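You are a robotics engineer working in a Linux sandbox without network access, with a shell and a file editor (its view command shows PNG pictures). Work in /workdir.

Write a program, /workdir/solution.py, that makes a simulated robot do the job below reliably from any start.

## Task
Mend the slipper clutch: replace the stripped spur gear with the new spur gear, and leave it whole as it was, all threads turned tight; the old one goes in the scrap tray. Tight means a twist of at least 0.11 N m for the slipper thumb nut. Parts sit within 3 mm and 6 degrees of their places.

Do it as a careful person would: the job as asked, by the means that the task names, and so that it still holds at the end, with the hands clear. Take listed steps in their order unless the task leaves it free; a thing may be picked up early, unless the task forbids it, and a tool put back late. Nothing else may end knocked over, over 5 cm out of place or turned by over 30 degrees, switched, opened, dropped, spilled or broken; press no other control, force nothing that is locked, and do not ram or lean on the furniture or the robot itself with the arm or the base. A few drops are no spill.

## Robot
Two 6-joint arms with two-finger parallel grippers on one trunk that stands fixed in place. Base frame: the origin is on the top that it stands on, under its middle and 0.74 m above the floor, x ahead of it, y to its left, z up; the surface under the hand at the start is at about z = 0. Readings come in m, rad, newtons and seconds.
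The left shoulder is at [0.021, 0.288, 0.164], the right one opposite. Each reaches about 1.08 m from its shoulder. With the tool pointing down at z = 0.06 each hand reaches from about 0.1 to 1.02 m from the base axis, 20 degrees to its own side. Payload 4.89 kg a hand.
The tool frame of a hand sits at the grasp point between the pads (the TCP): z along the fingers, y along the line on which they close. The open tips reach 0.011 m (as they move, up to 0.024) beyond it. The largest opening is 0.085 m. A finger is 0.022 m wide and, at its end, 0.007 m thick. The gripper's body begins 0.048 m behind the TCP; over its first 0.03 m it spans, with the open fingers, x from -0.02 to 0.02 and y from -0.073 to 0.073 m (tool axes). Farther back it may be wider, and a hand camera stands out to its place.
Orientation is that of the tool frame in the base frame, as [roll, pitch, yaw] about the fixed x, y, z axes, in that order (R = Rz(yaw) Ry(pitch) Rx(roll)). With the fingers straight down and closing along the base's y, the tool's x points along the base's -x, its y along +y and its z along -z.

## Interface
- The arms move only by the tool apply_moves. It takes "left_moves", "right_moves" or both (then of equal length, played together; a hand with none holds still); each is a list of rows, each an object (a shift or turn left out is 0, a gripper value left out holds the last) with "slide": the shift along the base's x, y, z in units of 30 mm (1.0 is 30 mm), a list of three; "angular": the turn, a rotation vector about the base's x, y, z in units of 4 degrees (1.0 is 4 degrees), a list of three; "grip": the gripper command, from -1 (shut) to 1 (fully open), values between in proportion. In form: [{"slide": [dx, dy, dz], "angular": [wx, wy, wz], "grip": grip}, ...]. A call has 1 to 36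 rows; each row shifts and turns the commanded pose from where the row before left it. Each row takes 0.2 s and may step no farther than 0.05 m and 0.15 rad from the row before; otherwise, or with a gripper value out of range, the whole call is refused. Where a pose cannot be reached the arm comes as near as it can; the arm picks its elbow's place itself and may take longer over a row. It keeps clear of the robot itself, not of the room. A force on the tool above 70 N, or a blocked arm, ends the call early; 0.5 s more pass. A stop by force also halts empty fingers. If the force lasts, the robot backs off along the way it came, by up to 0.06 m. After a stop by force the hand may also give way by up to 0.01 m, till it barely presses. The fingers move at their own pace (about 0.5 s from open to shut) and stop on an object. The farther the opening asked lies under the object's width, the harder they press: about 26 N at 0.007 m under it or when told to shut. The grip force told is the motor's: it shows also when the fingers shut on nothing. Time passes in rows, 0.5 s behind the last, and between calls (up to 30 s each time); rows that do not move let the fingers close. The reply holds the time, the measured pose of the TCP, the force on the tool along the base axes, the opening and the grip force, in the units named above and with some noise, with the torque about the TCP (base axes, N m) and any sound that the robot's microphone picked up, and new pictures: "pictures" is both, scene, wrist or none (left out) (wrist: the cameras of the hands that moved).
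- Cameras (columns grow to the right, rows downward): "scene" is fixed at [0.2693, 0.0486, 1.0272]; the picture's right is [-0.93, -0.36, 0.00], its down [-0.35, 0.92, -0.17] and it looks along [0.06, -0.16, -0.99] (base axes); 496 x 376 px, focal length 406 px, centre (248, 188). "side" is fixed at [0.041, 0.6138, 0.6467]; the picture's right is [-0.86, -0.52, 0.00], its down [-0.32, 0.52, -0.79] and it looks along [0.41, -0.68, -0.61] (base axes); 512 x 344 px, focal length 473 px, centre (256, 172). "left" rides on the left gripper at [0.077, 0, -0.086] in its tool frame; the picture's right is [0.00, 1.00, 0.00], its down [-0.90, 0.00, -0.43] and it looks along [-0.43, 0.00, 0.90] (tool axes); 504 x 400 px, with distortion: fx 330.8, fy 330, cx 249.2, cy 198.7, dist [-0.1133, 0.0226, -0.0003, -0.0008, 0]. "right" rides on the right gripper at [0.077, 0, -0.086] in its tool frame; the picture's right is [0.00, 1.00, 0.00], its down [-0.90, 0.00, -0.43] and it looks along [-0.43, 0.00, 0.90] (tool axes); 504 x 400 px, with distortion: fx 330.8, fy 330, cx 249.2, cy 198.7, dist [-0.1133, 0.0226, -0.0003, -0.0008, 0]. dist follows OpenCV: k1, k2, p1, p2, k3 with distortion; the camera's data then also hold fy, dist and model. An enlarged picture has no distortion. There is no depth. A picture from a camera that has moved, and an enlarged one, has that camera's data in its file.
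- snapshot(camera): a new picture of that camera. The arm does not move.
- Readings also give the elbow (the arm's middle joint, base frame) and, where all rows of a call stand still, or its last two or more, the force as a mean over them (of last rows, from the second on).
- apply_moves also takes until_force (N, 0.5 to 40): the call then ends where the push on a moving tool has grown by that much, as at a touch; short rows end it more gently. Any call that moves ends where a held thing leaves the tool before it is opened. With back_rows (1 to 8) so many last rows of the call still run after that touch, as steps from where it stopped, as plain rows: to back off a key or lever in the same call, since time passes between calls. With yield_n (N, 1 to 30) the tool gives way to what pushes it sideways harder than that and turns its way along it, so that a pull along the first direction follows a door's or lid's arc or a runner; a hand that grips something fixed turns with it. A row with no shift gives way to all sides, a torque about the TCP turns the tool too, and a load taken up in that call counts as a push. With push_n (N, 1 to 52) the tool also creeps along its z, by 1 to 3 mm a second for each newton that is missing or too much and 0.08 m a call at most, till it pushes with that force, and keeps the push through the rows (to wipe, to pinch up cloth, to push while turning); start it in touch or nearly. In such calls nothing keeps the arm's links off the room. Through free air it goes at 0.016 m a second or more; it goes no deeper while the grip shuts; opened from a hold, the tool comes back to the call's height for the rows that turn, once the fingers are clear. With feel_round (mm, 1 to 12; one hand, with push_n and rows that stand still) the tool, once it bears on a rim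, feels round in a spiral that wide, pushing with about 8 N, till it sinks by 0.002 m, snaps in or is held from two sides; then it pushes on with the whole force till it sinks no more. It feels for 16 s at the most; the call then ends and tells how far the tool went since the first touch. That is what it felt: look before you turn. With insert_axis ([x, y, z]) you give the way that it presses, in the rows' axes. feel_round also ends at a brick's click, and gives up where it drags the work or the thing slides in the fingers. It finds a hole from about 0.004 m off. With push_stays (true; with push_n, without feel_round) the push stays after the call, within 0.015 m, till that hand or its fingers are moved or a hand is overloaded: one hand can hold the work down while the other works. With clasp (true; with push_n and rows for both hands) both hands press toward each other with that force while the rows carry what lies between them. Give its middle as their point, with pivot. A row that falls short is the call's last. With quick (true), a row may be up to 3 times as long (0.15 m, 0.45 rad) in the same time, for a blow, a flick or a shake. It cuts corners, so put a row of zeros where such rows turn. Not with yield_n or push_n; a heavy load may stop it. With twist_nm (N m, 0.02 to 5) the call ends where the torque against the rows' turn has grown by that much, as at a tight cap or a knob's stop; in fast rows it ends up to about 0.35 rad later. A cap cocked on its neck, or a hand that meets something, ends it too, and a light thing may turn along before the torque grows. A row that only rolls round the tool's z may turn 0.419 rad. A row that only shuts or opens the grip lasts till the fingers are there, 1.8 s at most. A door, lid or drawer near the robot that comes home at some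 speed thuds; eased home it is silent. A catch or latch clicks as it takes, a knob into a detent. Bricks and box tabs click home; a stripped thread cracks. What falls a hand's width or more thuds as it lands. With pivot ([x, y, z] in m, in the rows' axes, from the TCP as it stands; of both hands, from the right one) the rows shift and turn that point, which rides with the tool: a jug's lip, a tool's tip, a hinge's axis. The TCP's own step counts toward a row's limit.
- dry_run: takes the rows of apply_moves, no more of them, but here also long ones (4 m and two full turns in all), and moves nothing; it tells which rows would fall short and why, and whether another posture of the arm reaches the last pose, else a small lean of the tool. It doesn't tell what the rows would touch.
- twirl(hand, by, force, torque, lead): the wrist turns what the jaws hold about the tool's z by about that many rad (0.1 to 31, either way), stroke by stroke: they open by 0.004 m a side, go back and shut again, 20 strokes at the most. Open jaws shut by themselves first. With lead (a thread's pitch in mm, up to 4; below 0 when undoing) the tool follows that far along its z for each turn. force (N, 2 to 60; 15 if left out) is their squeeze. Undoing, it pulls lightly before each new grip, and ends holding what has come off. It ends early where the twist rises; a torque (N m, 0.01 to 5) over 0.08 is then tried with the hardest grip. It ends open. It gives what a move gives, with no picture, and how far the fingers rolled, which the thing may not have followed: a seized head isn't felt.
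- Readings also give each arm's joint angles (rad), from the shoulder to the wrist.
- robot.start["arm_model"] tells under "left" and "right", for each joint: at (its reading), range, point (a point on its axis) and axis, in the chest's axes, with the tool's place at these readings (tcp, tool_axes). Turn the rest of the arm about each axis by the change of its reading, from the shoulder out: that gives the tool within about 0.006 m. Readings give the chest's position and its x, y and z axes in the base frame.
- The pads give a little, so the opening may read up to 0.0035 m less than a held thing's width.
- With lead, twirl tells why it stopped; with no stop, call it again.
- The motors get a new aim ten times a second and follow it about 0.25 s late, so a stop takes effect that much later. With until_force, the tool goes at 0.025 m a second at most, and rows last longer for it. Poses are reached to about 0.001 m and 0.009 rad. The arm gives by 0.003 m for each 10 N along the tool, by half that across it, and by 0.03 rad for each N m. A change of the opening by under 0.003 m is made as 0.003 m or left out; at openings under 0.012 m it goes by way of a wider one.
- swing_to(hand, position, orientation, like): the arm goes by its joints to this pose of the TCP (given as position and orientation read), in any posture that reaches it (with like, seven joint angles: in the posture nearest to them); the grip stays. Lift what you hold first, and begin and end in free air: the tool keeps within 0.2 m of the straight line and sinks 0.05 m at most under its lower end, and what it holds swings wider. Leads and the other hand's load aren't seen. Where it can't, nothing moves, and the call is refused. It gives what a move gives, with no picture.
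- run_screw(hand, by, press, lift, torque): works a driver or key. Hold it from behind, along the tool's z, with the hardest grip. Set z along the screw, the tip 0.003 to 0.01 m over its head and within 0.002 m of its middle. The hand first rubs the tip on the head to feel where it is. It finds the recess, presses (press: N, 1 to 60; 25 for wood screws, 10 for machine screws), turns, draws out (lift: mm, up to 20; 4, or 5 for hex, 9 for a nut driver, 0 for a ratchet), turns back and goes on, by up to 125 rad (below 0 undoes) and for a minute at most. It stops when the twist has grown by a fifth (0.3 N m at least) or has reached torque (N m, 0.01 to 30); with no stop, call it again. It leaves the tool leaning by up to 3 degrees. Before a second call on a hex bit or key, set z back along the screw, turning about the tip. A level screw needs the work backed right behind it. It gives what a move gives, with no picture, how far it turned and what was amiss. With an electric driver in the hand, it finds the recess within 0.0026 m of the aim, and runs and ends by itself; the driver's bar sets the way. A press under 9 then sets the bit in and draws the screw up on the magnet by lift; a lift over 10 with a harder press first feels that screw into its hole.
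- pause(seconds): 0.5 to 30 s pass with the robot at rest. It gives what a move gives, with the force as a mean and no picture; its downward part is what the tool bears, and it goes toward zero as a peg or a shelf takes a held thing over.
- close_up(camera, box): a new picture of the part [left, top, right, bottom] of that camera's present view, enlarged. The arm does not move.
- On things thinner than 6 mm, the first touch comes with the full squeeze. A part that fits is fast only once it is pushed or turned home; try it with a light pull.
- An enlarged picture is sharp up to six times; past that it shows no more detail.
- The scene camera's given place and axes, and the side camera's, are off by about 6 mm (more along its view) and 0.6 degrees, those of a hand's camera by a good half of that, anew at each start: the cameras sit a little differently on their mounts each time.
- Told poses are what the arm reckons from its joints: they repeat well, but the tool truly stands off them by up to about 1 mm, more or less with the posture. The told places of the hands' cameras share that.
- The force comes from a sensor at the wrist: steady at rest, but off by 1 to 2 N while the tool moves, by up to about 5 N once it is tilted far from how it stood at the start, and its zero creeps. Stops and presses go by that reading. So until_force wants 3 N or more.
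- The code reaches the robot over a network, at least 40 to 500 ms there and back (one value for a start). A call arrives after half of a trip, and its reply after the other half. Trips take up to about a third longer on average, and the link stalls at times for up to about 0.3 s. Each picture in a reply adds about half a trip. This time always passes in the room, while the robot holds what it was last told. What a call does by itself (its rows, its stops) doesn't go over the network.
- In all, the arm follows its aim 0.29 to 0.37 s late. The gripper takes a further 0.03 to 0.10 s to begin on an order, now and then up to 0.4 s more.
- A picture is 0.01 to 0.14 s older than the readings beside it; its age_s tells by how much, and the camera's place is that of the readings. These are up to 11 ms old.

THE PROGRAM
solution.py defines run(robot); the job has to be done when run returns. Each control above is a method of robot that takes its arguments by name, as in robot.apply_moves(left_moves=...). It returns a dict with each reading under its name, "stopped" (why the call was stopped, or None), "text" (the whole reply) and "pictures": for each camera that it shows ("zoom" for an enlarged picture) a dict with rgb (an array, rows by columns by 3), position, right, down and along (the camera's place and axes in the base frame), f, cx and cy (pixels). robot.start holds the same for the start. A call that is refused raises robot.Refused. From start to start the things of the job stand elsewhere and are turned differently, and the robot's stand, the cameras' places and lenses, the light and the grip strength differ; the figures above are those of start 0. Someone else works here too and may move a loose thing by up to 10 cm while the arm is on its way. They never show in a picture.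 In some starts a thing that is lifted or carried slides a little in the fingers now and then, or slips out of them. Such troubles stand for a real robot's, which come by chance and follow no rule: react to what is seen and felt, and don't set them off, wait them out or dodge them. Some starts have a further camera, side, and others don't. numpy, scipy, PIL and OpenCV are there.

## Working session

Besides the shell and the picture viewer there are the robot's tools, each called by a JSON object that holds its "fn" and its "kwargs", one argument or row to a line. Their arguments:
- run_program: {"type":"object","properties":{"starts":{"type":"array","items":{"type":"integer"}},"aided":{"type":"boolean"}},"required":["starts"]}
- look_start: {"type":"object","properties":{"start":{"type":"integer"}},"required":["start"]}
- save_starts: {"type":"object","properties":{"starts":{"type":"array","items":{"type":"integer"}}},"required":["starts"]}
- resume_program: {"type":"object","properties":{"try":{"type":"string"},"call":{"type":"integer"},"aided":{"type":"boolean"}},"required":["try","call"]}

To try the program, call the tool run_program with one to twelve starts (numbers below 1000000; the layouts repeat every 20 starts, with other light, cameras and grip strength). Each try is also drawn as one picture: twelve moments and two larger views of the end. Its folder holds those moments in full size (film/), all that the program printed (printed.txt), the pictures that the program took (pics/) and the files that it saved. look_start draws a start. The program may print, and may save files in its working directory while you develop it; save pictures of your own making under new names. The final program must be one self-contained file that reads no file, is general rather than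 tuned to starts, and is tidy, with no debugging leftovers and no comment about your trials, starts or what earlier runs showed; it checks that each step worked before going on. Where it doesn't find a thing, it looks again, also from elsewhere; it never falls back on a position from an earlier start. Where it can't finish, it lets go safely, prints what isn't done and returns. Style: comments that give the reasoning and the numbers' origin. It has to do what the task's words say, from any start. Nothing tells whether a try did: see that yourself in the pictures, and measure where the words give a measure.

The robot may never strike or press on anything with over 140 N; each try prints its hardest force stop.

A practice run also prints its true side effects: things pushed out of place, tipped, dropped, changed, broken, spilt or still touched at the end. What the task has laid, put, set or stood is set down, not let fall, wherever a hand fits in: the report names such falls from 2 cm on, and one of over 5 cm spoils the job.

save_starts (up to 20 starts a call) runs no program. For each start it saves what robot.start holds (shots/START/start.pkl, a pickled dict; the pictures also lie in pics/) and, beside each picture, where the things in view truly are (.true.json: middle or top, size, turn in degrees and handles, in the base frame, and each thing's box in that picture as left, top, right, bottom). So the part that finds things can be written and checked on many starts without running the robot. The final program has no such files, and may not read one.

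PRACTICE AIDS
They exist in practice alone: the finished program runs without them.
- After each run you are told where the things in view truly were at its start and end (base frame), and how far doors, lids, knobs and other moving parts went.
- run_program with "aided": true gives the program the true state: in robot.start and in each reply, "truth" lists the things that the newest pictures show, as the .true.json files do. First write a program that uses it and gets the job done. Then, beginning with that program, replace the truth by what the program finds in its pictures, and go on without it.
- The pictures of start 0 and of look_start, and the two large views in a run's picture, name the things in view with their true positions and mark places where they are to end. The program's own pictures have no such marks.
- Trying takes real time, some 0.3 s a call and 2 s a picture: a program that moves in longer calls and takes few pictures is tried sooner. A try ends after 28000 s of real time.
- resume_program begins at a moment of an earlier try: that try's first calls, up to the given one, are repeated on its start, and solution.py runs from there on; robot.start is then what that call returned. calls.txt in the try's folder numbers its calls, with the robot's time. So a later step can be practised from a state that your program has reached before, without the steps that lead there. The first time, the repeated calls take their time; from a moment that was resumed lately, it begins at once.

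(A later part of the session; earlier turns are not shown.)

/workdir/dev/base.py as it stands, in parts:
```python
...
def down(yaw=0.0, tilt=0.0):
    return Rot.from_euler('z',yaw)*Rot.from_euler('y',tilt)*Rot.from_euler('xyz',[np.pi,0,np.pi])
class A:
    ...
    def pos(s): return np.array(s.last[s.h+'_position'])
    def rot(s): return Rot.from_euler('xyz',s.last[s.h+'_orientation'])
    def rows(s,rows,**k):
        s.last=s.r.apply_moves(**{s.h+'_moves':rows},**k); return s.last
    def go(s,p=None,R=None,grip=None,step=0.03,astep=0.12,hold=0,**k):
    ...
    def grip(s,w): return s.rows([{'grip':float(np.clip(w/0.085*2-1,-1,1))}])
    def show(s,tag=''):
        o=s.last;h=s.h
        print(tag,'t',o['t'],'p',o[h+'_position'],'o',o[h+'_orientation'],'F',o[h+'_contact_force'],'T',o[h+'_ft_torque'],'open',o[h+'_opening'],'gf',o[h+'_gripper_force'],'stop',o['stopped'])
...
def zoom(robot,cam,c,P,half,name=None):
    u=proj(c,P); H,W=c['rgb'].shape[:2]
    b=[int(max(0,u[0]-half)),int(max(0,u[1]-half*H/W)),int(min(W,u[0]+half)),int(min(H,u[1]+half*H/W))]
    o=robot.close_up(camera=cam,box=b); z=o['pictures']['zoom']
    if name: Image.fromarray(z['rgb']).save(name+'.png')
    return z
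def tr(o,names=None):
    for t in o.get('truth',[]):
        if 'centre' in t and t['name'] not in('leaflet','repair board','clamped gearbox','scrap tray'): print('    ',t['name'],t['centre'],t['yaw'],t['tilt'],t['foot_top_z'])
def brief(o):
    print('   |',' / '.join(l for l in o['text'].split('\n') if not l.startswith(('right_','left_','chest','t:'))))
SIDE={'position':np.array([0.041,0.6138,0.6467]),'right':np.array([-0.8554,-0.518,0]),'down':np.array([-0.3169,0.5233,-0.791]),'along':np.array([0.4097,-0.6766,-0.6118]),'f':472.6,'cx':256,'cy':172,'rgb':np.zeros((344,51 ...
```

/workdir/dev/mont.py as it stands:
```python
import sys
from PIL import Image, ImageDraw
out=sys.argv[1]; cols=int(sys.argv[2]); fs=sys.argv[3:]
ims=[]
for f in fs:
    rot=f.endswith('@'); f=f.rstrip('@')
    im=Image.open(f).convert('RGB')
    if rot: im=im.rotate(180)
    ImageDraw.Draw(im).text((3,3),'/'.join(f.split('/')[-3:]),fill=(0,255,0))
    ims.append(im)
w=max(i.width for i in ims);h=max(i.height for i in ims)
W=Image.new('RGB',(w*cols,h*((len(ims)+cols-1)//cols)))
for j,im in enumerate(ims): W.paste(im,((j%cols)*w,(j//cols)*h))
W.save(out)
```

{"fn": "resume_program", "kwargs": {
  "try": "004_start0",
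  "call": 60,
  "aided": true
}}

```text
start 0: the program ran to its end; ended at 351 s after 85 calls; force stops 0; side effects: spur scrap is still touched; picture: runs/005_start0/film.png
truly, at the start (base frame, m): new spur gear middle [0.262, 0.117, 0.02], turned -90.0 degrees; slipper plate middle [0.262, -0.018, 0.093], turned -90.0 degrees; slipper spring middle [0.262, -0.018, 0.105], turned -90.0 degrees; slipper thumb nut middle [0.262, -0.018, 0.119], turned -90.0 degrees; stripped spur gear middle [0.262, -0.018, 0.085], turned -90.0 degrees; scrap tray top [0.262, -0.178, 0.013], turned -90.0 degrees; leaflet middle [0.517, 0.057, 0.133], turned -88.0 degrees; scrap tray middle [0.262, -0.178, 0.018], turned -90.0 degrees; clamped gearbox middle [0.254, -0.022, 0.065], turned -90.0 degrees
truly, at the end (base frame, m): new spur gear middle [0.262, 0.117, 0.02], turned -90.0 degrees; slipper plate middle [0.2, 0.171, 0.014], turned -88.0 degrees; slipper spring middle [0.321, 0.17, 0.016], turned -90.0 degrees; slipper thumb nut middle [0.32, 0.08, 0.016], turned 102.0 degrees; stripped spur gear middle [0.261, 0.0, 0.167], turned -90.0 degrees; scrap tray top [0.261, -0.018, 0.164], turned -90.0 degrees; scrap tray middle [0.261, -0.018, 0.169], turned -90.0 degrees; clamped gearbox middle [0.254, -0.022, 0.065], turned -90.0 degrees; repair board middle [0.262, -0.018, 0.012], turned -90.0 degrees; leaflet middle [0.517, 0.057, 0.133], turned -88.0 degrees
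 0.08, 0.016] 102.0 0 [0.009, 0.023]
     stripped spur gear [0.262, -0.018, 0.085] -90.0 0 [0.081, 0.089]
grip t 328.3 p [0.262, -0.018, 0.1035] o [-3.138, 0.003, 1.574] F [0.1, -0.1, 0.2] T [-0.01, 0.02, 0.01] open 0.0508 gf 15.4 stop None
     new spur gear [0.262, 0.117, 0.02] -90.0 0 [0.016, 0.024]
     slipper plate [0.2, 0.171, 0.014] -88.0 0 [0.009, 0.018]
     slipper spring [0.321, 0.17, 0.016] -90.0 0 [0.009, 0.023]
     slipper thumb nut [0.32, 0.08, 0.016] 102.0 0 [0.009, 0.023]
     stripped spur gear [0.262, -0.018, 0.085] -90.0 0 [0.081, 0.089]
lifted t 332.5 p [0.2616, -0.0181, 0.1644] o [-3.138, 0.001, 1.574] F [0.0, -0.3, -0.8] T [0.04, 0.02, 0.0] open 0.0508 gf 15.3 stop None
   | left joints allow a turn about the tool's z of: [2.269, -3.665]
     new spur gear [0.262, 0.117, 0.02] -90.0 0 [0.016, 0.024]
     slipper plate [0.2, 0.171, 0.014] -88.0 0 [0.009, 0.018]
     slipper spring [0.321, 0.17, 0.016] -90.0 0 [0.009, 0.023]
     slipper thumb nut [0.32, 0.08, 0.016] 102.0 0 [0.009, 0.023]
     stripped spur gear [0.262, -0.018, 0.146] -90.0 0 [0.142, 0.15]
over t 337.1 p [0.2623, -0.1781, 0.0418] o [-3.142, 0.003, 1.574] F [-0.6, 0.8, 2.9] T [0.01, -0.06, 0.03] open 0.0508 gf 14.9 stop None
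touch t 338.4 p [0.2623, -0.1782, 0.0419] o [-3.14, 0.001, 1.574] F [-0.2, 0.1, 0.8] T [-0.03, -0.04, 0.02] open 0.0508 gf 14.9 stop stopped in row 3 (left hand): the force on the tool changed by as much as was asked; the commanded pose now lies on the row's line, as far along as the tool got
     new spur gear [0.262, 0.117, 0.02] -90.0 0 [0.016, 0.024]
     slipper plate [0.2, 0.171, 0.014] -88.0 0 [0.009, 0.018]
     slipper spring [0.321, 0.17, 0.016] -90.0 0 [0.009, 0.023]
     slipper thumb nut [0.32, 0.08, 0.016] 102.0 0 [0.009, 0.023]
     stripped spur gear [0.263, -0.178, 0.046] -90.0 0 [0.042, 0.05]
     new spur gear [0.262, 0.117, 0.02] -90.0 0 [0.016, 0.024]
     slipper plate [0.2, 0.171, 0.014] -88.0 0 [0.009, 0.018]
     slipper spring [0.321, 0.17, 0.016] -90.0 0 [0.009, 0.023]
     slipper thumb nut [0.32, 0.08, 0.016] 102.0 0 [0.009, 0.023]
     stripped spur gear [0.263, -0.018, 0.146] -91.0 1 [0.142, 0.15]
     new spur gear [0.262, 0.117, 0.02] -90.0 0 [0.016, 0.024]
     slipper plate [0.2, 0.171, 0.014] -88.0 0 [0.009, 0.018]
     slipper spring [0.321, 0.17, 0.016] -90.0 0 [0.009, 0.023]
     slipper thumb nut [0.32, 0.08, 0.016] 102.0 0 [0.009, 0.023]
     stripped spur gear [0.262, 0.061, 0.1] -90.0 29 [0.084, 0.116]
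```

```bash
cd /workdir; R=runs/005_start0; grep -v '^  ' $R/printed.txt | cut -c1-170; python3 dev/mont.py /tmp/a.png 5 $(ls $R/pics/*.png | grep -v 000_ | grep zoom | tail -25); ls $R/pics/*.png | wc -l;  python3 dev/mont.py /tmp/b.png 4 $(ls $R/pics/*left.png | tail -4)
```

```text
 t 263.4 p [0.2621, -0.0182, 0.1492] o [3.124, 0.019, -1.405] F [-0.1, -0.1, -0.5] T [0.01, 0.0, 0.0] open 0.024 gf 25.7 stop None
over t 275.7 p [0.3196, 0.0804, 0.0431] o [-3.142, -0.002, 1.571] F [0.2, -0.1, -0.2] T [0.01, 0.05, 0.02] open 0.0236 gf 26.1 stop None
touch t 278.1 p [0.3199, 0.0798, 0.037] o [-3.142, -0.002, 1.571] F [0.0, 0.0, 0.5] T [-0.01, 0.01, 0.02] open 0.0236 gf 25.9 stop stopped in row 9 (left hand): the force
at spring t 285.6 p [0.2629, -0.0179, 0.1249] o [-3.138, 0.004, 1.572] F [-0.1, 0.1, -0.1] T [-0.01, 0.0, 0.02] open 0.0276 gf 0.0 stop None
grip t 287.2 p [0.2629, -0.0179, 0.125] o [-3.14, 0.004, 1.572] F [-0.1, -0.2, 0.1] T [0.02, 0.0, 0.03] open 0.0136 gf 14.3 stop None
lifted t 290.6 p [0.2628, -0.0179, 0.1642] o [-3.14, 0.004, 1.572] F [-0.1, 0.1, -0.6] T [-0.03, 0.01, 0.0] open 0.0136 gf 14.7 stop None
over t 295.4 p [0.3208, 0.1702, 0.0421] o [-3.14, 0.004, 1.572] F [-0.3, 0.1, -0.2] T [-0.03, -0.03, 0.02] open 0.0136 gf 14.7 stop None
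touch t 297.6 p [0.3208, 0.17, 0.0358] o [-3.138, 0.004, 1.572] F [-0.1, 0.0, 0.5] T [0.0, 0.03, 0.03] open 0.0136 gf 14.8 stop stopped in row 8 (left hand): the force on
at plate t 306.0 p [0.2612, -0.0181, 0.1142] o [3.138, -0.002, 1.572] F [-0.1, -0.2, 0.0] T [0.02, 0.0, 0.02] open 0.046 gf 0.1 stop None
grip t 307.8 p [0.2613, -0.0181, 0.1143] o [3.138, 0.0, 1.572] F [0.0, -0.4, 0.2] T [0.06, 0.0, 0.02] open 0.032 gf 15.0 stop None
lifted t 311.6 p [0.2625, -0.018, 0.1644] o [3.138, 0.0, 1.572] F [-0.1, -0.3, -0.7] T [0.03, 0.0, 0.01] open 0.0324 gf 14.3 stop None
over t 316.4 p [0.1997, 0.1703, 0.0413] o [3.138, 0.0, 1.572] F [0.2, -0.1, -0.2] T [0.01, 0.04, 0.02] open 0.0324 gf 14.4 stop None
touch t 318.4 p [0.2001, 0.1696, 0.0376] o [3.138, 0.0, 1.572] F [0.1, 0.1, 0.2] T [-0.02, 0.05, 0.01] open 0.032 gf 14.0 stop stopped in row 7 (left hand): the force on 
at gear t 326.7 p [0.262, -0.018, 0.1032] o [-3.138, 0.001, 1.574] F [0.0, -0.1, -0.2] T [0.0, 0.01, 0.02] open 0.0652 gf 0.0 stop None
grip t 328.3 p [0.262, -0.018, 0.1035] o [-3.138, 0.003, 1.574] F [0.1, -0.1, 0.2] T [-0.01, 0.02, 0.01] open 0.0508 gf 15.4 stop None
lifted t 332.5 p [0.2616, -0.0181, 0.1644] o [-3.138, 0.001, 1.574] F [0.0, -0.3, -0.8] T [0.04, 0.02, 0.0] open 0.0508 gf 15.3 stop None
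over t 337.1 p [0.2623, -0.1781, 0.0418] o [-3.142, 0.003, 1.574] F [-0.6, 0.8, 2.9] T [0.01, -0.06, 0.03] open 0.0508 gf 14.9 stop None
touch t 338.4 p [0.2623, -0.1782, 0.0419] o [-3.14, 0.001, 1.574] F [-0.2, 0.1, 0.8] T [-0.03, -0.04, 0.02] open 0.0508 gf 14.9 stop stopped in row 3 (left hand): the for
41
```

View /tmp/a.png

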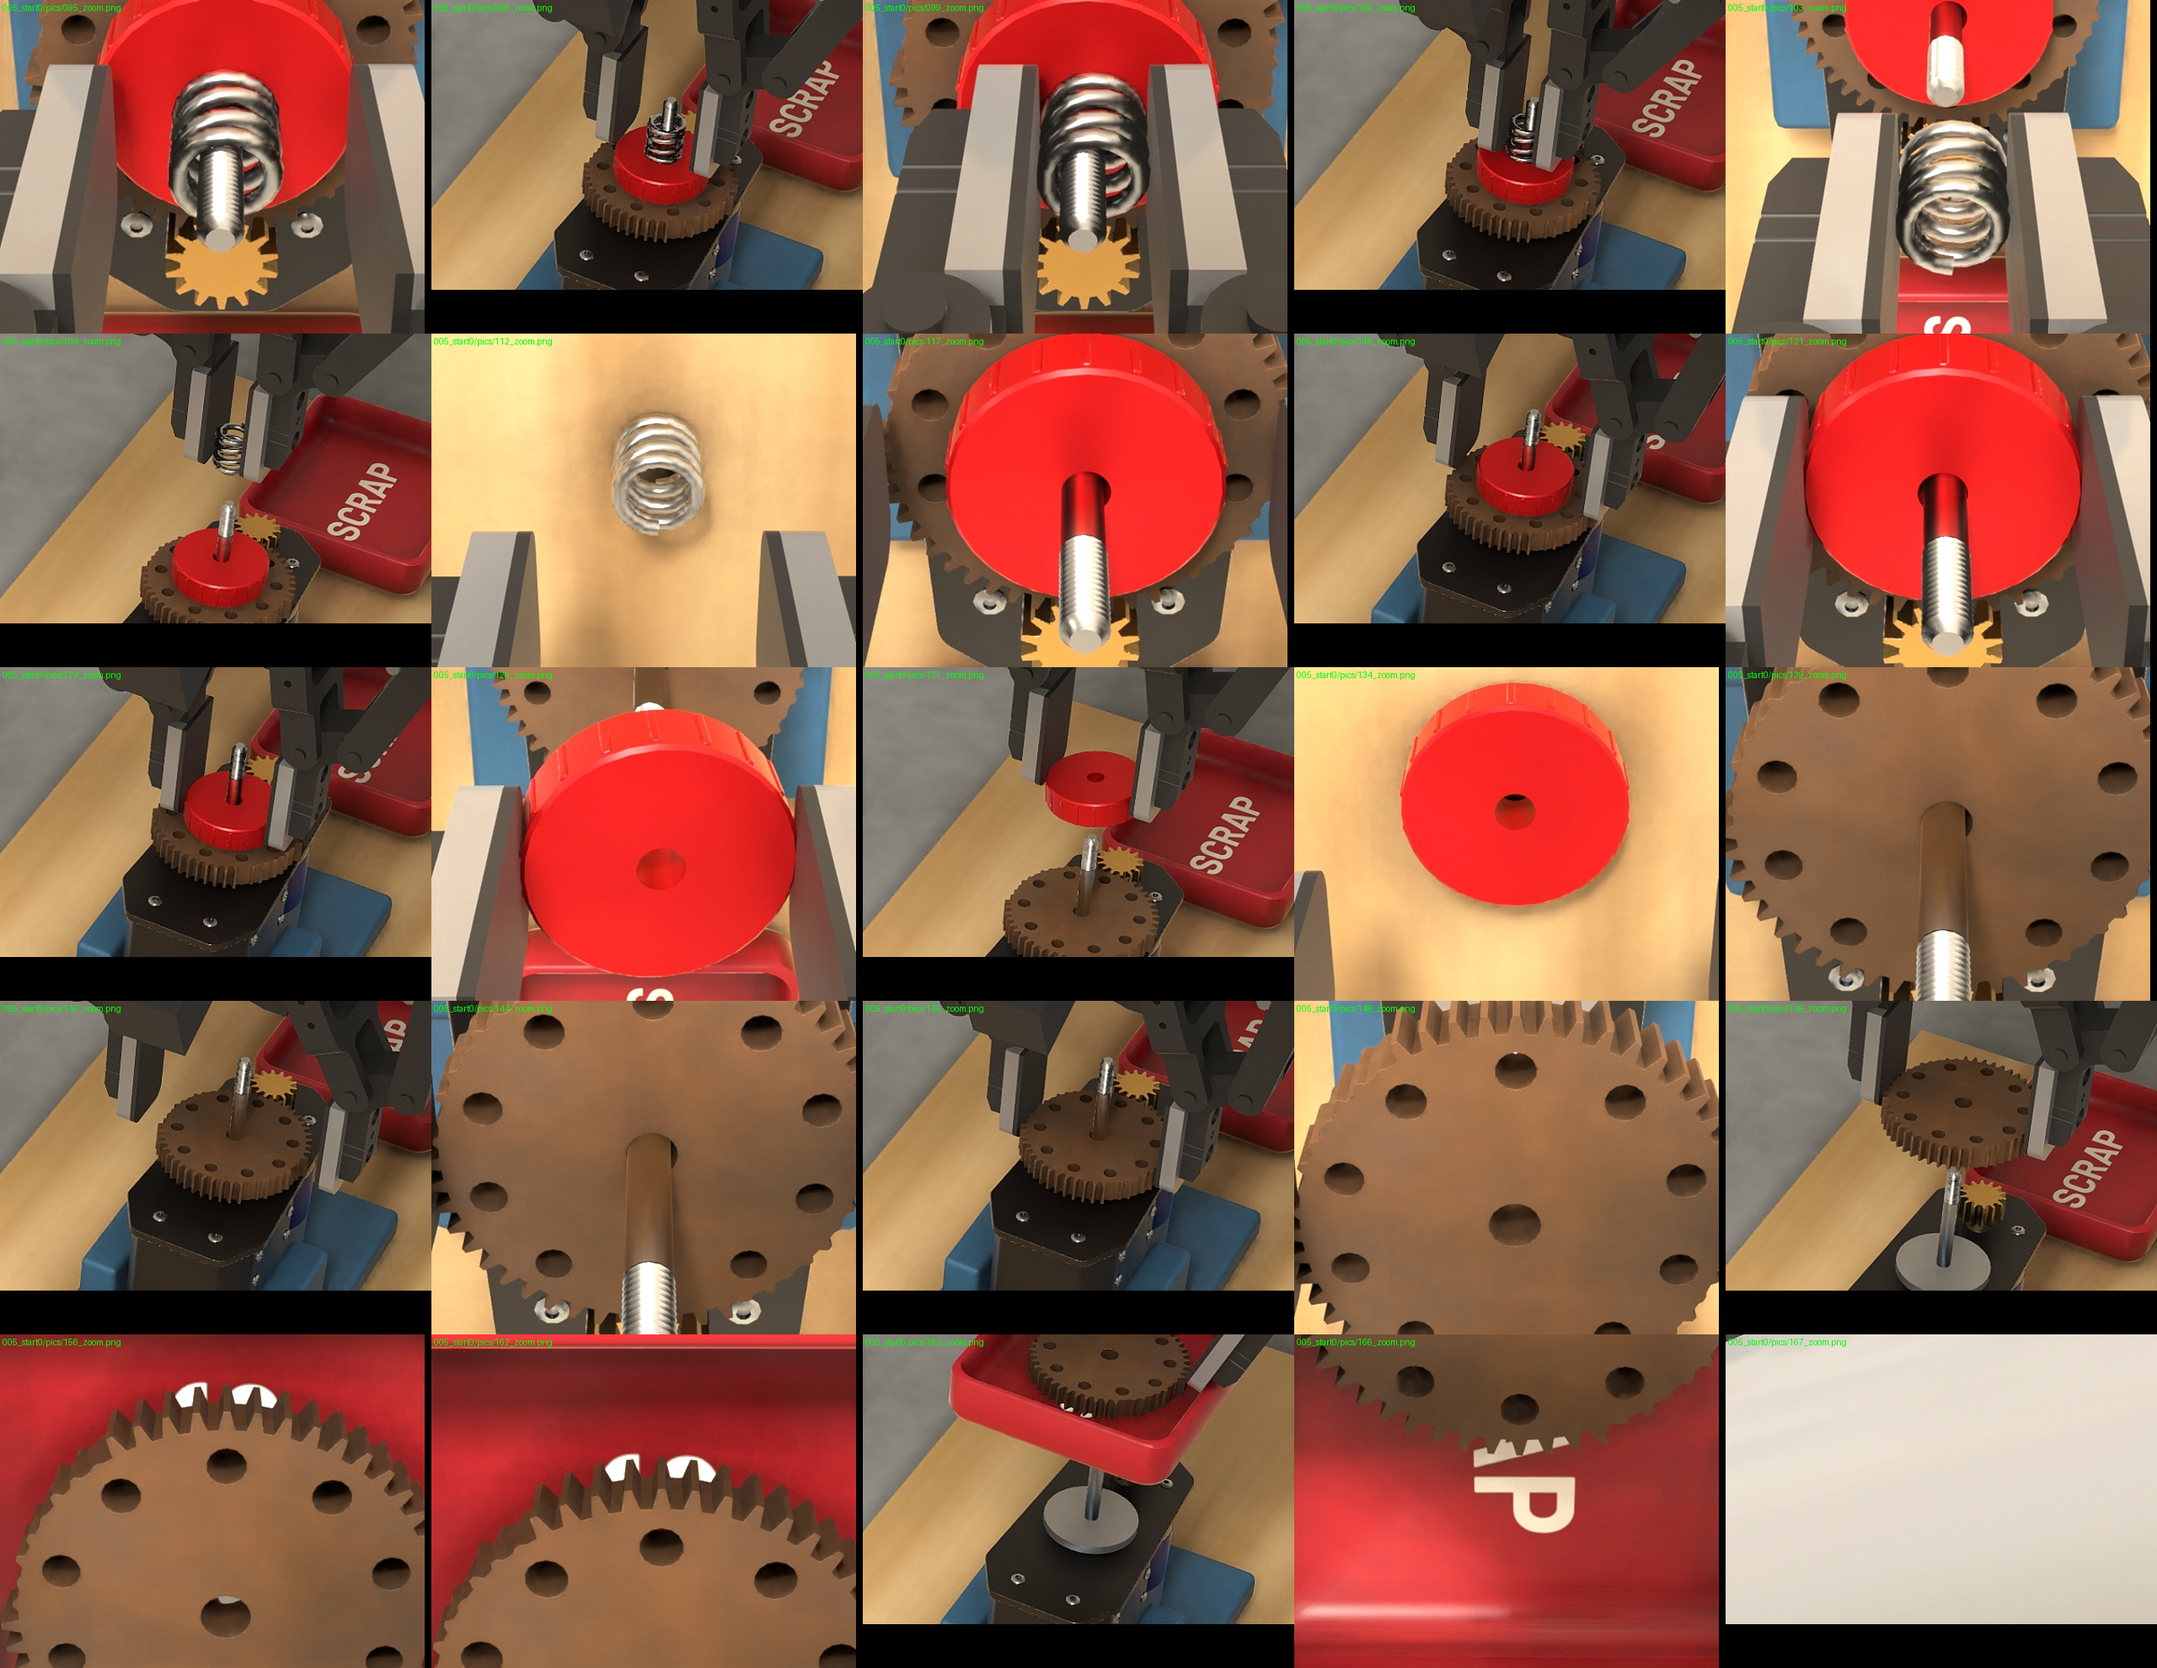

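View /tmp/b.png

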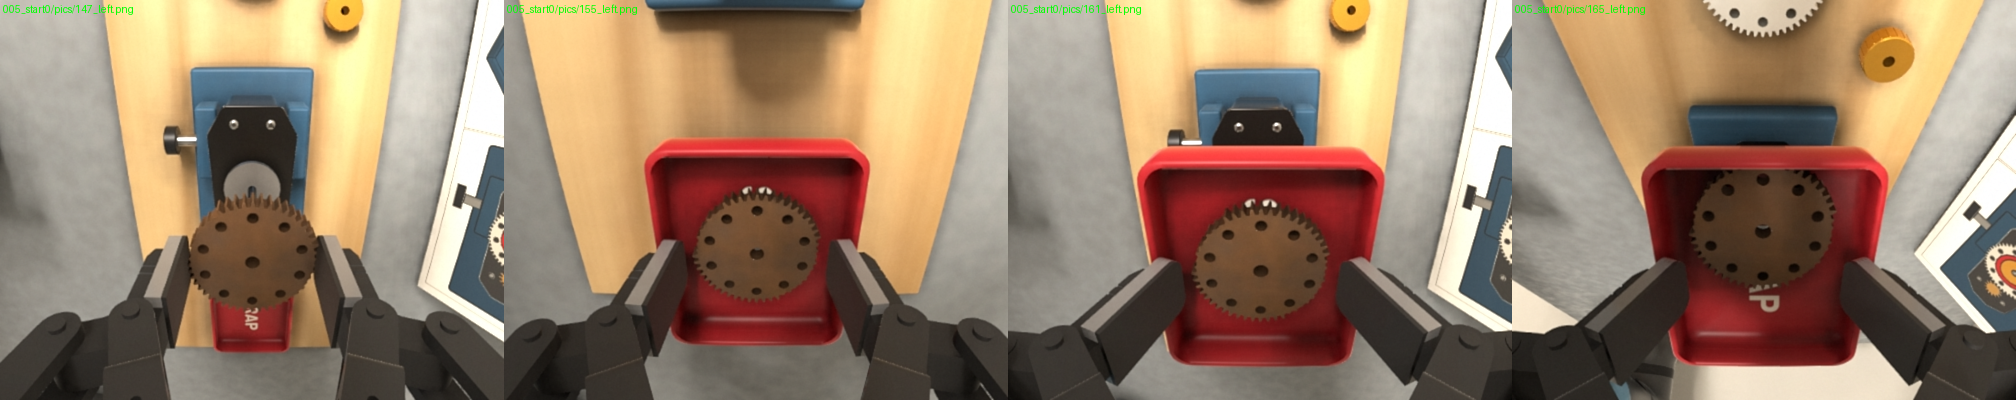

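```bash
cd /workdir; grep -n '33[2-4]\.' runs/005_start0/calls.txt; cat >> dev/base.py <<'EOF'
def reach(w): return np.interp(w,[0,0.014,0.024,0.032,0.05,0.06,0.085],[0.0237,0.024,0.0238,0.023,0.0206,0.0185,0.0106])
EOF
cat dev/base.py > solution.py; cat >> solution.py <<'EOF'
def run(robot):
    S=np.array([0.262,-0.018,0.1]); c=SIDE
    a=A(robot,'left'); a.last=robot.pause(seconds=0.5); a.show()
    R=down(-np.pi/2)
    def pic(P,half=60,side=True):
        o=robot.snapshot(camera='left'); tr(o); zoom(robot,'left',o['pictures']['left'],P,half)
        if side: zoom(robot,'side',c,P,40)
    p0=a.pos(); cmd=np.zeros(3); r0=a.rot()
    for d in [[.02,0,0],[0,0,0],[-.02,0,0],[0,0,0],[.0005,0,0],[.0005,0,0],[.0005,0,0],[.0005,0,0],[-.0005,0,0],[-.0005,0,0],[-.0005,0,0],[-.0005,0,0],[0,.02,0],[0,-.02,0],[0,.0005,0],[0,.0005,0],[0,-.0005,0],[0,-.0005,0],[0,0,.02],[0,0,-.02],[0,0,.0005],[0,0,-.0005],[0,0,0]]:
        a.rows([{'slide':list(np.array(d)/0.03)}]); cmd+=d
        e1=a.pos()-p0-cmd
        a.last=robot.pause(seconds=1.0)
        print(d,np.round(e1*1000,1),np.round((a.pos()-p0-cmd)*1000,1),np.round((a.rot()*r0.inv()).as_rotvec(),3))
    a.go([0.262,-0.178,0.17],down()); a.go([0.262,-0.178,0.055],down(),hold=2); pic([0.262,-0.178,0.02],100)
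    a.go([0.262,-0.178,0.03],step=0.001,until_force=3); a.show('touch')
    a.grip(0.055); a.show('open');pic([0.262,-0.178,0.02],100)
    a.go([0.262,-0.178,0.17]); a.grip(0.065)
    a.go([0.262,0.117,0.17],R); a.go([0.262,0.117,0.0175+reach(0.051)],R,hold=2); pic([0.262,0.117,0.02],100)
    a.grip(0.046); a.show('grip'); a.go([0.262,0.117,0.17],step=0.01);a.show('lift')
    a.go([*S[:2],0.165],R,hold=2); a.go([*S[:2],0.15],R,hold=2); a.show('above'); pic([*S[:2],0.13],100)
    a.go([*S[:2],0.125],step=0.001,until_force=4); a.show('down1'); 
    a.go([*S[:2],0.098],step=0.001,until_force=4); a.show('down2'); pic([*S[:2],0.09],100)
EOF
```

```text
124:124 332.5 s apply_moves
125:125 332.6 s snapshot
126:126 332.8 s close_up
127:127 332.9 s close_up
128:128 334.9 s apply_moves
```

{"fn": "resume_program", "kwargs": {
  "try": "005_start0",
  "call": 124,
  "aided": true
}}

```text
start 0: the program ran to its end; ended at 436 s after 76 calls; force stops 0; side effects: none; picture: runs/006_start0/film.png
truly, at the start (base frame, m): new spur gear middle [0.262, 0.117, 0.02], turned -90.0 degrees; slipper plate middle [0.262, -0.018, 0.093], turned -90.0 degrees; slipper spring middle [0.262, -0.018, 0.105], turned -90.0 degrees; slipper thumb nut middle [0.262, -0.018, 0.119], turned -90.0 degrees; stripped spur gear middle [0.262, -0.018, 0.085], turned -90.0 degrees; scrap tray top [0.262, -0.178, 0.013], turned -90.0 degrees; leaflet middle [0.517, 0.057, 0.133], turned -88.0 degrees; scrap tray middle [0.262, -0.178, 0.018], turned -90.0 degrees; clamped gearbox middle [0.254, -0.022, 0.065], turned -90.0 degrees
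truly, at the end (base frame, m): new spur gear middle [0.286, 0.117, 0.02], turned -90.0 degrees; slipper plate middle [0.2, 0.17, 0.014], turned -90.0 degrees; slipper spring middle [0.321, 0.171, 0.016], turned -90.0 degrees; slipper thumb nut middle [0.32, 0.08, 0.016], turned 91.0 degrees; stripped spur gear middle [0.263, -0.179, 0.016], turned 0.0 degrees; scrap tray top [0.262, -0.178, 0.013], turned -90.0 degrees; clamped gearbox middle [0.254, -0.022, 0.065], turned -90.0 degrees; repair board middle [0.262, -0.018, 0.012], turned -90.0 degrees; scrap tray middle [0.262, -0.178, 0.018], turned -90.0 degrees; leaflet middle [0.517, 0.057, 0.133], turned -88.0 degrees
 0.041] 0.0 1 [0.037, 0.045]
touch t 405.5 p [0.2625, -0.1779, 0.0328] o [3.141, 0.0, 3.138] F [-0.1, 0.3, 0.4] T [-0.04, 0.02, 0.01] open 0.0508 gf 15.0 stop stopped in row 26 (left hand): the force on the tool changed by as much as was asked; the commanded pose now lies on the row's line, as far along as the tool got
open t 406.7 p [0.2626, -0.1779, 0.0327] o [-3.141, 0.0, -3.136] F [-0.1, 0.3, 0.1] T [-0.04, 0.0, 0.02] open 0.0552 gf 0.0 stop None
     new spur gear [0.262, 0.117, 0.02] -90.0 0 [0.016, 0.024]
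     slipper plate [0.2, 0.17, 0.014] -90.0 0 [0.009, 0.018]
     slipper spring [0.321, 0.171, 0.016] -90.0 0 [0.009, 0.023]
     slipper thumb nut [0.32, 0.08, 0.016] 91.0 0 [0.009, 0.023]
     stripped spur gear [0.263, -0.179, 0.016] 0.0 0 [0.012, 0.02]
     new spur gear [0.262, 0.117, 0.02] -90.0 0 [0.016, 0.024]
     slipper plate [0.2, 0.17, 0.014] -90.0 0 [0.009, 0.018]
     slipper spring [0.321, 0.171, 0.016] -90.0 0 [0.009, 0.023]
     slipper thumb nut [0.32, 0.08, 0.016] 91.0 0 [0.009, 0.023]
     stripped spur gear [0.263, -0.179, 0.016] 0.0 0 [0.012, 0.02]
grip t 417.4 p [0.2627, 0.1171, 0.0382] o [-3.138, -0.002, 1.576] F [-0.3, 0.0, 0.3] T [0.02, -0.02, 0.02] open 0.0508 gf 15.3 stop None
lift t 419.4 p [0.2617, 0.1174, 0.0984] o [3.142, 0.0, 1.576] F [0.1, 0.0, -0.3] T [-0.01, 0.02, 0.0] open 0.046 gf 0.0 stop stopped in row 7 (left hand): the held thing left the tool; the commanded pose is now the measured one
above t 423.1 p [0.2622, -0.0174, 0.1497] o [-3.14, 0.0, 1.567] F [0.0, 0.0, 0.1] T [-0.01, 0.01, 0.01] open 0.046 gf 0.0 stop None
     new spur gear [0.286, 0.117, 0.02] -90.0 17 [0.008, 0.033]
     slipper plate [0.2, 0.17, 0.014] -90.0 0 [0.009, 0.018]
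     slipper spring [0.321, 0.171, 0.016] -90.0 0 [0.009, 0.023]
     slipper thumb nut [0.32, 0.08, 0.016] 91.0 0 [0.009, 0.023]
     stripped spur gear [0.263, -0.179, 0.016] 0.0 0 [0.012, 0.02]
down1 t 429.3 p [0.2619, -0.0178, 0.1247] o [-3.14, 0.0, 1.567] F [0.0, 0.4, 0.4] T [-0.06, 0.01, 0.02] open 0.046 gf 0.1 stop None
down2 t 435.5 p [0.2617, -0.0174, 0.0981] o [-3.14, 0.0, 1.567] F [0.1, 0.0, 0.0] T [0.0, 0.02, 0.02] open 0.046 gf 0.0 stop None
     new spur gear [0.286, 0.117, 0.02] -90.0 17 [0.008, 0.033]
     slipper plate [0.2, 0.17, 0.014] -90.0 0 [0.009, 0.018]
     slipper spring [0.321, 0.171, 0.016] -90.0 0 [0.009, 0.023]
     slipper thumb nut [0.32, 0.08, 0.016] 91.0 0 [0.009, 0.023]
     stripped spur gear [0.263, -0.179, 0.016] 0.0 0 [0.012, 0.02]
```

```bash
cd /workdir; R=runs/006_start0; grep -v '^   ' $R/printed.txt | cut -c1-170; python3 dev/mont.py /tmp/a.png 4 $(ls $R/pics/*.png | grep -v 000_ | grep zoom | tail -10)
```

```text
 t 334.5 p [0.2618, -0.0178, 0.1606] o [-3.138, 0.001, 1.572] F [0.0, -0.1, -0.6] T [-0.01, 0.01, -0.01] open 0.0508 gf 15.2 stop None
[0.02, 0, 0] [ 0.3  0.1 -0.2] [0.3 0.1 0. ] [0. 0. 0.]
[0, 0, 0] [0.3 0.1 0. ] [0.3 0.1 0. ] [0. 0. 0.]
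[-0.02, 0, 0] [ 0.4  0.2 -0.2] [0. 0. 0.] [0. 0. 0.]
[0, 0, 0] [0. 0. 0.] [0. 0. 0.] [0. 0. 0.]
[0.0005, 0, 0] [0.5 0.3 0.1] [0.4 0.2 0.1] [0. 0. 0.]
[0.0005, 0, 0] [-0.1  0.3  0.1] [-0.1  0.3  0.1] [0. 0. 0.]
[0.0005, 0, 0] [0.4 0.  0. ] [ 0.3 -0.1  0. ] [0. 0. 0.]
[0.0005, 0, 0] [-0.2 -0.1  0. ] [-0.2  0.   0. ] [0. 0. 0.]
[-0.0005, 0, 0] [ 0.3 -0.1  0. ] [ 0.3 -0.1  0. ] [0. 0. 0.]
[-0.0005, 0, 0] [ 0.8 -0.1  0. ] [ 0.8 -0.1  0. ] [0. 0. 0.]
[-0.0005, 0, 0] [ 0.4 -0.4  0. ] [ 0.5 -0.4  0. ] [0. 0. 0.]
[-0.0005, 0, 0] [ 1.  -0.4  0. ] [ 1.  -0.4  0. ] [0. 0. 0.]
[0, 0.02, 0] [-0.2 -0.2  0.2] [-0.2 -0.3  0.3] [0. 0. 0.]
[0, -0.02, 0] [-0.2 -0.1  0. ] [-0.3  0.   0. ] [-0.004 -0.004  0.   ]
[0, 0.0005, 0] [ 0.8 -0.3 -0.1] [ 0.8 -0.3 -0.1] [-0.004 -0.004  0.   ]
[0, 0.0005, 0] [ 0.4  0.2 -0.1] [ 0.3  0.1 -0.1] [-0.004 -0.004  0.   ]
[0, -0.0005, 0] [ 0.3  0.6 -0.1] [ 0.3  0.6 -0.1] [-0.004 -0.004  0.   ]
[0, -0.0005, 0] [ 0.8  0.2 -0.1] [ 0.8  0.2 -0.1] [-0.004 -0.004  0.   ]
[0, 0, 0.02] [ 0.7 -0.2  0.3] [ 0.7 -0.2  0.1] [-0.004 -0.004  0.   ]
[0, 0, -0.02] [ 0.6  0.2 -0.1] [0.6 0.2 0. ] [-0.004 -0.004  0.   ]
[0, 0, 0.0005] [ 0.6  0.2 -0.5] [ 0.6  0.2 -0.5] [-0.004 -0.004  0.   ]
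[0, 0, -0.0005] [0.6 0.2 0. ] [0.6 0.2 0. ] [-0.004 -0.004  0.   ]
[0, 0, 0] [0.6 0.2 0. ] [0.6 0.2 0. ] [-0.004 -0.004  0.   ]
touch t 405.5 p [0.2625, -0.1779, 0.0328] o [3.141, 0.0, 3.138] F [-0.1, 0.3, 0.4] T [-0.04, 0.02, 0.01] open 0.0508 gf 15.0 stop stopped in row 26 (left hand): the force
open t 406.7 p [0.2626, -0.1779, 0.0327] o [-3.141, 0.0, -3.136] F [-0.1, 0.3, 0.1] T [-0.04, 0.0, 0.02] open 0.0552 gf 0.0 stop None
grip t 417.4 p [0.2627, 0.1171, 0.0382] o [-3.138, -0.002, 1.576] F [-0.3, 0.0, 0.3] T [0.02, -0.02, 0.02] open 0.0508 gf 15.3 stop None
lift t 419.4 p [0.2617, 0.1174, 0.0984] o [3.142, 0.0, 1.576] F [0.1, 0.0, -0.3] T [-0.01, 0.02, 0.0] open 0.046 gf 0.0 stop stopped in row 7 (left hand): the held thing 
above t 423.1 p [0.2622, -0.0174, 0.1497] o [-3.14, 0.0, 1.567] F [0.0, 0.0, 0.1] T [-0.01, 0.01, 0.01] open 0.046 gf 0.0 stop None
down1 t 429.3 p [0.2619, -0.0178, 0.1247] o [-3.14, 0.0, 1.567] F [0.0, 0.4, 0.4] T [-0.06, 0.01, 0.02] open 0.046 gf 0.1 stop None
down2 t 435.5 p [0.2617, -0.0174, 0.0981] o [-3.14, 0.0, 1.567] F [0.1, 0.0, 0.0] T [0.0, 0.02, 0.02] open 0.046 gf 0.0 stop None
```

View /tmp/a.png

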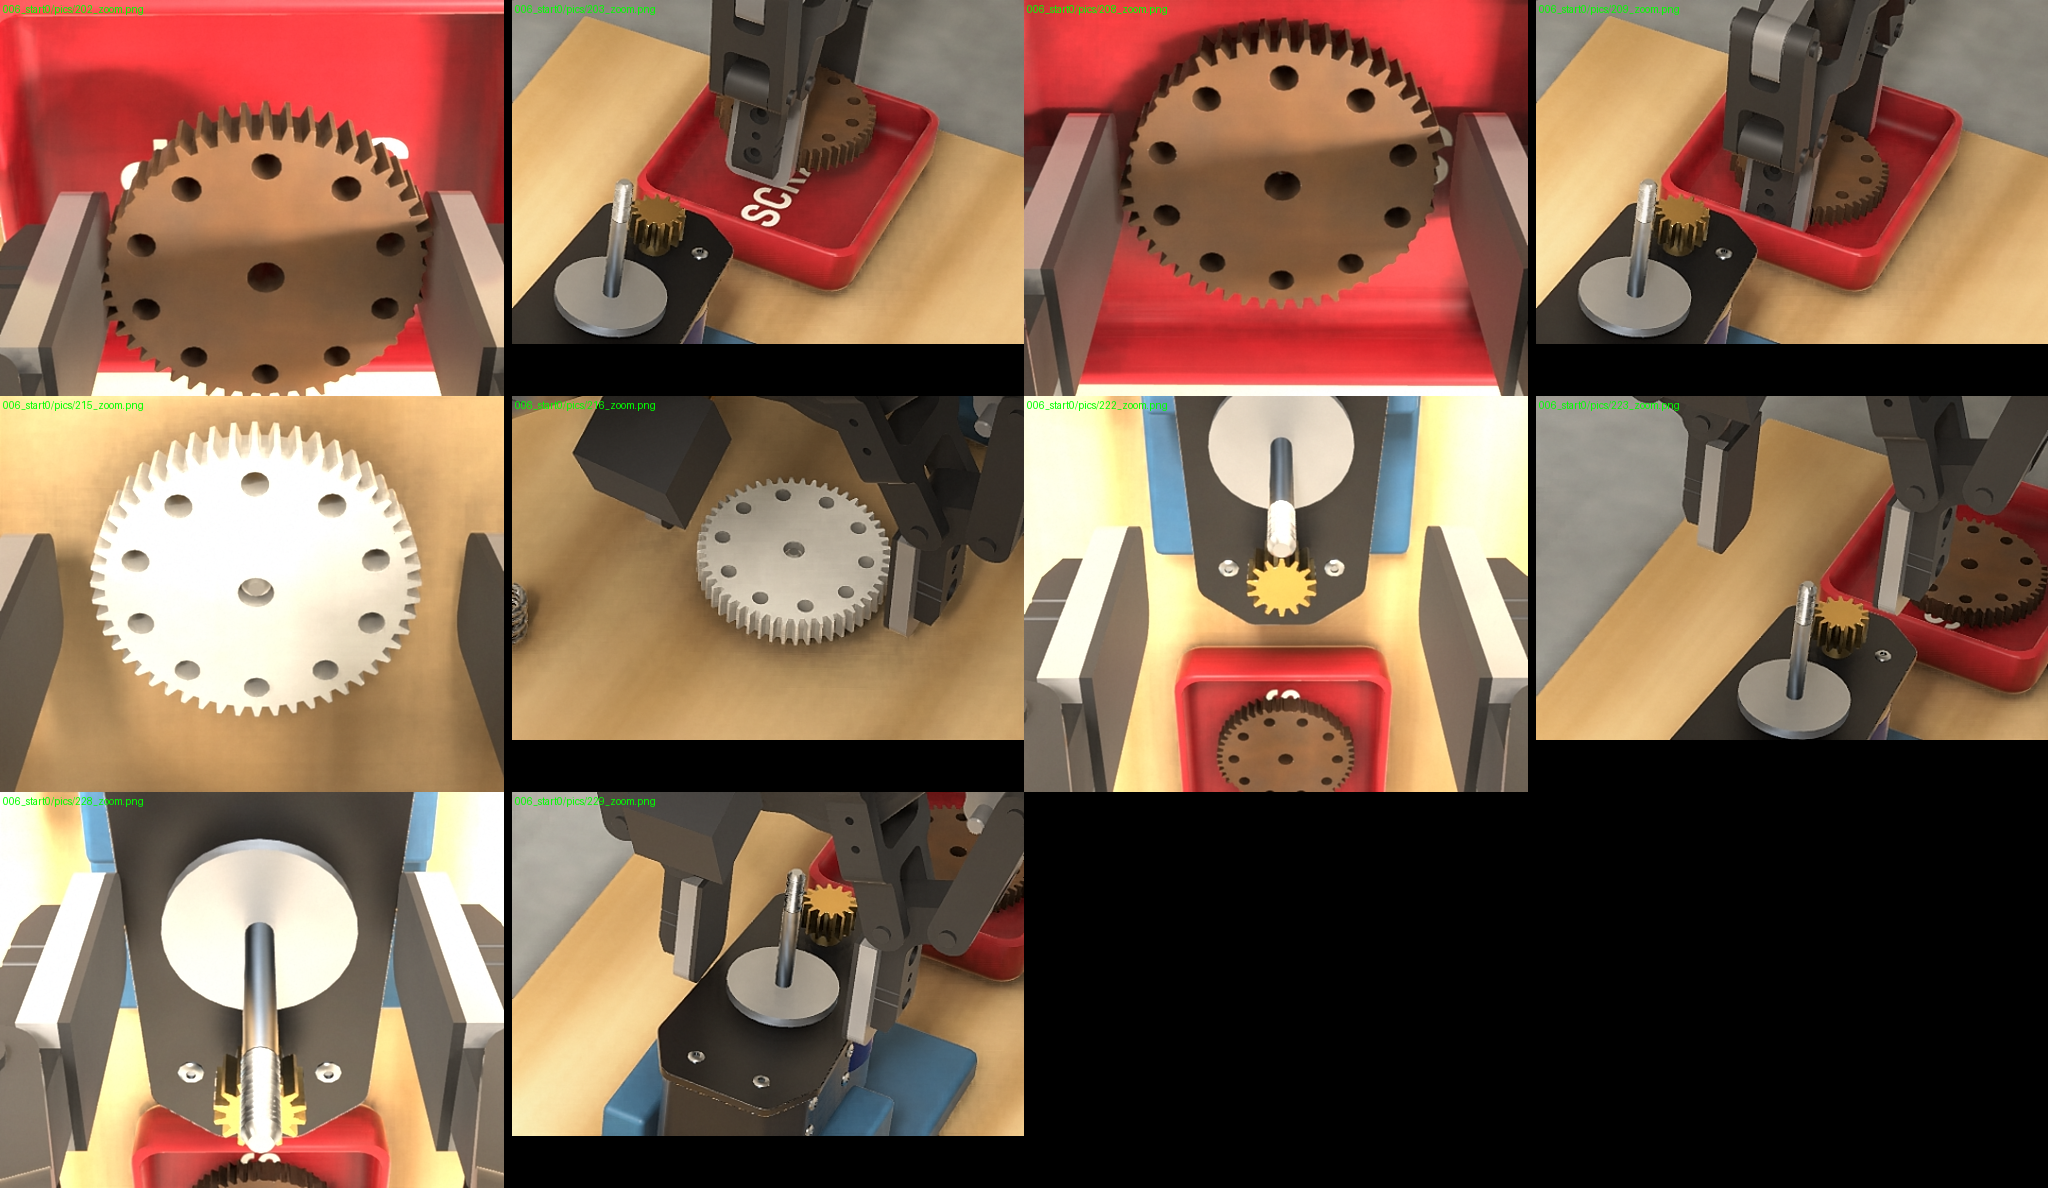

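```bash
cd /workdir; grep -n ' 41[5-9]\.' runs/006_start0/calls.txt; cat dev/base.py > solution.py; cat >> solution.py <<'EOF'
def run(robot):
    S=np.array([0.262,-0.018,0.1]); c=SIDE
    a=A(robot,'left'); a.last=robot.pause(seconds=0.5); a.show()
    R=down(-np.pi/2)
    def pic(P,half=60,side=True):
        o=robot.snapshot(camera='left'); tr(o); zoom(robot,'left',o['pictures']['left'],P,half)
        if side: zoom(robot,'side',c,P,40)
    def where(n):
        o=robot.snapshot(camera='left')
        return [np.array(t['centre']) for t in o['truth'] if t['name']==n][0]
    for name,w,h,z0,dz,xy in [('new spur gear',0.051,0.008,0.081,0.0015,None),('slipper plate',0.032,0.009,0.089,0.0015,[0.2,0.17]),('slipper spring',0.014,0.014,0.098,0.002,[0.321,0.171]),('slipper thumb nut',0.024,0.014,0.112,0.004,[0.32,0.08])]:
        if xy is not None:
            a.go([*xy,0.16],R); a.grip(w+0.014); P=where(name)
            a.go([*P[:2],0.009+dz+reach(w)],R,hold=2)
        a.grip(0); a.show('grip'); a.go(a.pos()*[1,1,0]+[0,0,0.165],step=0.02);a.show('lift')
        if a.last['stopped']: pic(a.pos()-[0,0,0.1]); return
        off=dz+reach(w)
        a.go([*S[:2],0.165],R,hold=2)
        if a.last['stopped']: pic(a.pos()-[0,0,0.1]); return
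        a.go([*S[:2],0.127+off],R,hold=2); a.show('above'); pic([*S[:2],0.13],100)
        if 'nut' in name: break
        a.go([*S[:2],0.112+off],step=0.001,until_force=5); a.show('down1'); 
        a.go([*S[:2],z0+off-0.002],step=0.002,until_force=5); a.show('down2'); pic([*S[:2],0.09],100)
        a.grip(w+0.01); a.go([*S[:2],0.16],R); 
    a.go([*S[:2],0.110+off],step=0.001,until_force=5); a.show('down1'); pic([*S[:2],0.12],100)
    o=robot.twirl(hand='left',by=9,lead=0.8,torque=0.15); a.last=o; a.show('twirl'); brief(o);pic([*S[:2],0.12],100)
EOF
```

```text
185:185 415.8 s apply_moves
186:186 415.9 s snapshot
187:187 416.1 s close_up
188:188 416.2 s close_up
189:189 417.4 s apply_moves
190:190 419.4 s apply_moves
```

{"fn": "resume_program", "kwargs": {
  "try": "006_start0",
  "call": 185,
  "aided": true
}}

```text
start 0: the program ran to its end; ended at 534 s after 70 calls; force stops 0; side effects: none; picture: runs/007_start0/film.png
truly, at the start (base frame, m): new spur gear middle [0.262, 0.117, 0.02], turned -90.0 degrees; slipper plate middle [0.262, -0.018, 0.093], turned -90.0 degrees; slipper spring middle [0.262, -0.018, 0.105], turned -90.0 degrees; slipper thumb nut middle [0.262, -0.018, 0.119], turned -90.0 degrees; stripped spur gear middle [0.262, -0.018, 0.085], turned -90.0 degrees; scrap tray top [0.262, -0.178, 0.013], turned -90.0 degrees; leaflet middle [0.517, 0.057, 0.133], turned -88.0 degrees; scrap tray middle [0.262, -0.178, 0.018], turned -90.0 degrees; clamped gearbox middle [0.254, -0.022, 0.065], turned -90.0 degrees
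truly, at the end (base frame, m): new spur gear middle [0.262, -0.019, 0.085], turned -90.0 degrees; slipper plate middle [0.196, 0.081, 0.014], turned -82.0 degrees; slipper spring middle [0.262, -0.019, 0.096], turned -90.0 degrees; slipper thumb nut middle [0.262, -0.018, 0.123], turned -64.0 degrees; stripped spur gear middle [0.263, -0.179, 0.016], turned 0.0 degrees; scrap tray top [0.262, -0.178, 0.013], turned -90.0 degrees; clamped gearbox middle [0.254, -0.022, 0.065], turned -90.0 degrees; repair board middle [0.262, -0.018, 0.012], turned -90.0 degrees; scrap tray middle [0.262, -0.178, 0.018], turned -90.0 degrees; leaflet middle [0.517, 0.057, 0.133], turned -88.0 degrees
ar [0.263, -0.179, 0.016] 0.0 0 [0.012, 0.02]
down1 t 473.3 p [0.2622, -0.0185, 0.1385] o [-3.138, -0.007, 1.571] F [0.2, -0.1, 0.1] T [0.02, 0.06, 0.0] open 0.0136 gf 25.8 stop None
down2 t 475.9 p [0.2624, -0.0182, 0.1223] o [-3.138, -0.007, 1.571] F [0.1, 0.2, 0.3] T [-0.04, 0.04, 0.01] open 0.0136 gf 25.9 stop None
     new spur gear [0.262, -0.018, 0.085] -90.0 0 [0.081, 0.089]
     slipper plate [0.196, 0.081, 0.014] -82.0 0 [0.009, 0.018]
     slipper spring [0.263, -0.019, 0.103] -90.0 1 [0.096, 0.11]
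     slipper thumb nut [0.32, 0.08, 0.016] 91.0 0 [0.009, 0.023]
     stripped spur gear [0.263, -0.179, 0.016] 0.0 0 [0.012, 0.02]
grip t 484.9 p [0.3195, 0.0804, 0.0366] o [3.138, -0.005, 1.571] F [0.1, 0.2, 0.3] T [-0.04, 0.04, 0.01] open 0.024 gf 26.1 stop None
lift t 487.0 p [0.3196, 0.0808, 0.1646] o [3.138, -0.005, 1.571] F [0.1, -0.1, -0.6] T [0.01, 0.03, -0.02] open 0.024 gf 25.8 stop None
above t 490.3 p [0.2617, -0.0177, 0.1548] o [3.141, 0.0, 1.571] F [-0.4, 0.0, 0.3] T [0.01, -0.04, 0.0] open 0.024 gf 25.8 stop None
     new spur gear [0.262, -0.018, 0.085] -90.0 0 [0.081, 0.089]
     slipper plate [0.196, 0.081, 0.014] -82.0 0 [0.009, 0.018]
     slipper spring [0.263, -0.019, 0.096] -90.0 0 [0.089, 0.103]
     slipper thumb nut [0.262, -0.019, 0.134] 92.0 1 [0.127, 0.142]
     stripped spur gear [0.263, -0.179, 0.016] 0.0 0 [0.012, 0.02]
down1 t 494.1 p [0.2615, -0.0174, 0.1442] o [3.141, 0.0, 1.571] F [0.3, 0.7, 0.1] T [-0.03, 0.06, 0.0] open 0.024 gf 25.5 stop stopped in row 14 (left hand): the force on the tool changed by as much as was asked; the commanded pose now lies on the row's line, as far along as the tool got
     new spur gear [0.262, -0.019, 0.085] -90.0 0 [0.081, 0.089]
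     slipper plate [0.196, 0.081, 0.014] -82.0 0 [0.009, 0.018]
     slipper spring [0.262, -0.019, 0.096] -90.0 0 [0.089, 0.103]
     slipper thumb nut [0.262, -0.018, 0.124] 92.0 0 [0.117, 0.131]
     stripped spur gear [0.263, -0.179, 0.016] 0.0 0 [0.012, 0.02]
twirl t 533.7 p [0.2616, -0.0178, 0.1425] o [-3.138, 0.0, 1.997] F [0.4, 0.0, -0.4] T [0.0, 0.08, 0.0] open 0.036 gf 0.1 stop None
   | fingers rolled: 9.006 / strokes: 5
     new spur gear [0.262, -0.019, 0.085] -90.0 0 [0.081, 0.089]
     slipper plate [0.196, 0.081, 0.014] -82.0 0 [0.009, 0.018]
     slipper spring [0.262, -0.019, 0.096] -90.0 0 [0.089, 0.103]
     slipper thumb nut [0.262, -0.018, 0.123] -64.0 0 [0.116, 0.13]
     stripped spur gear [0.263, -0.179, 0.016] 0.0 0 [0.012, 0.02]
```

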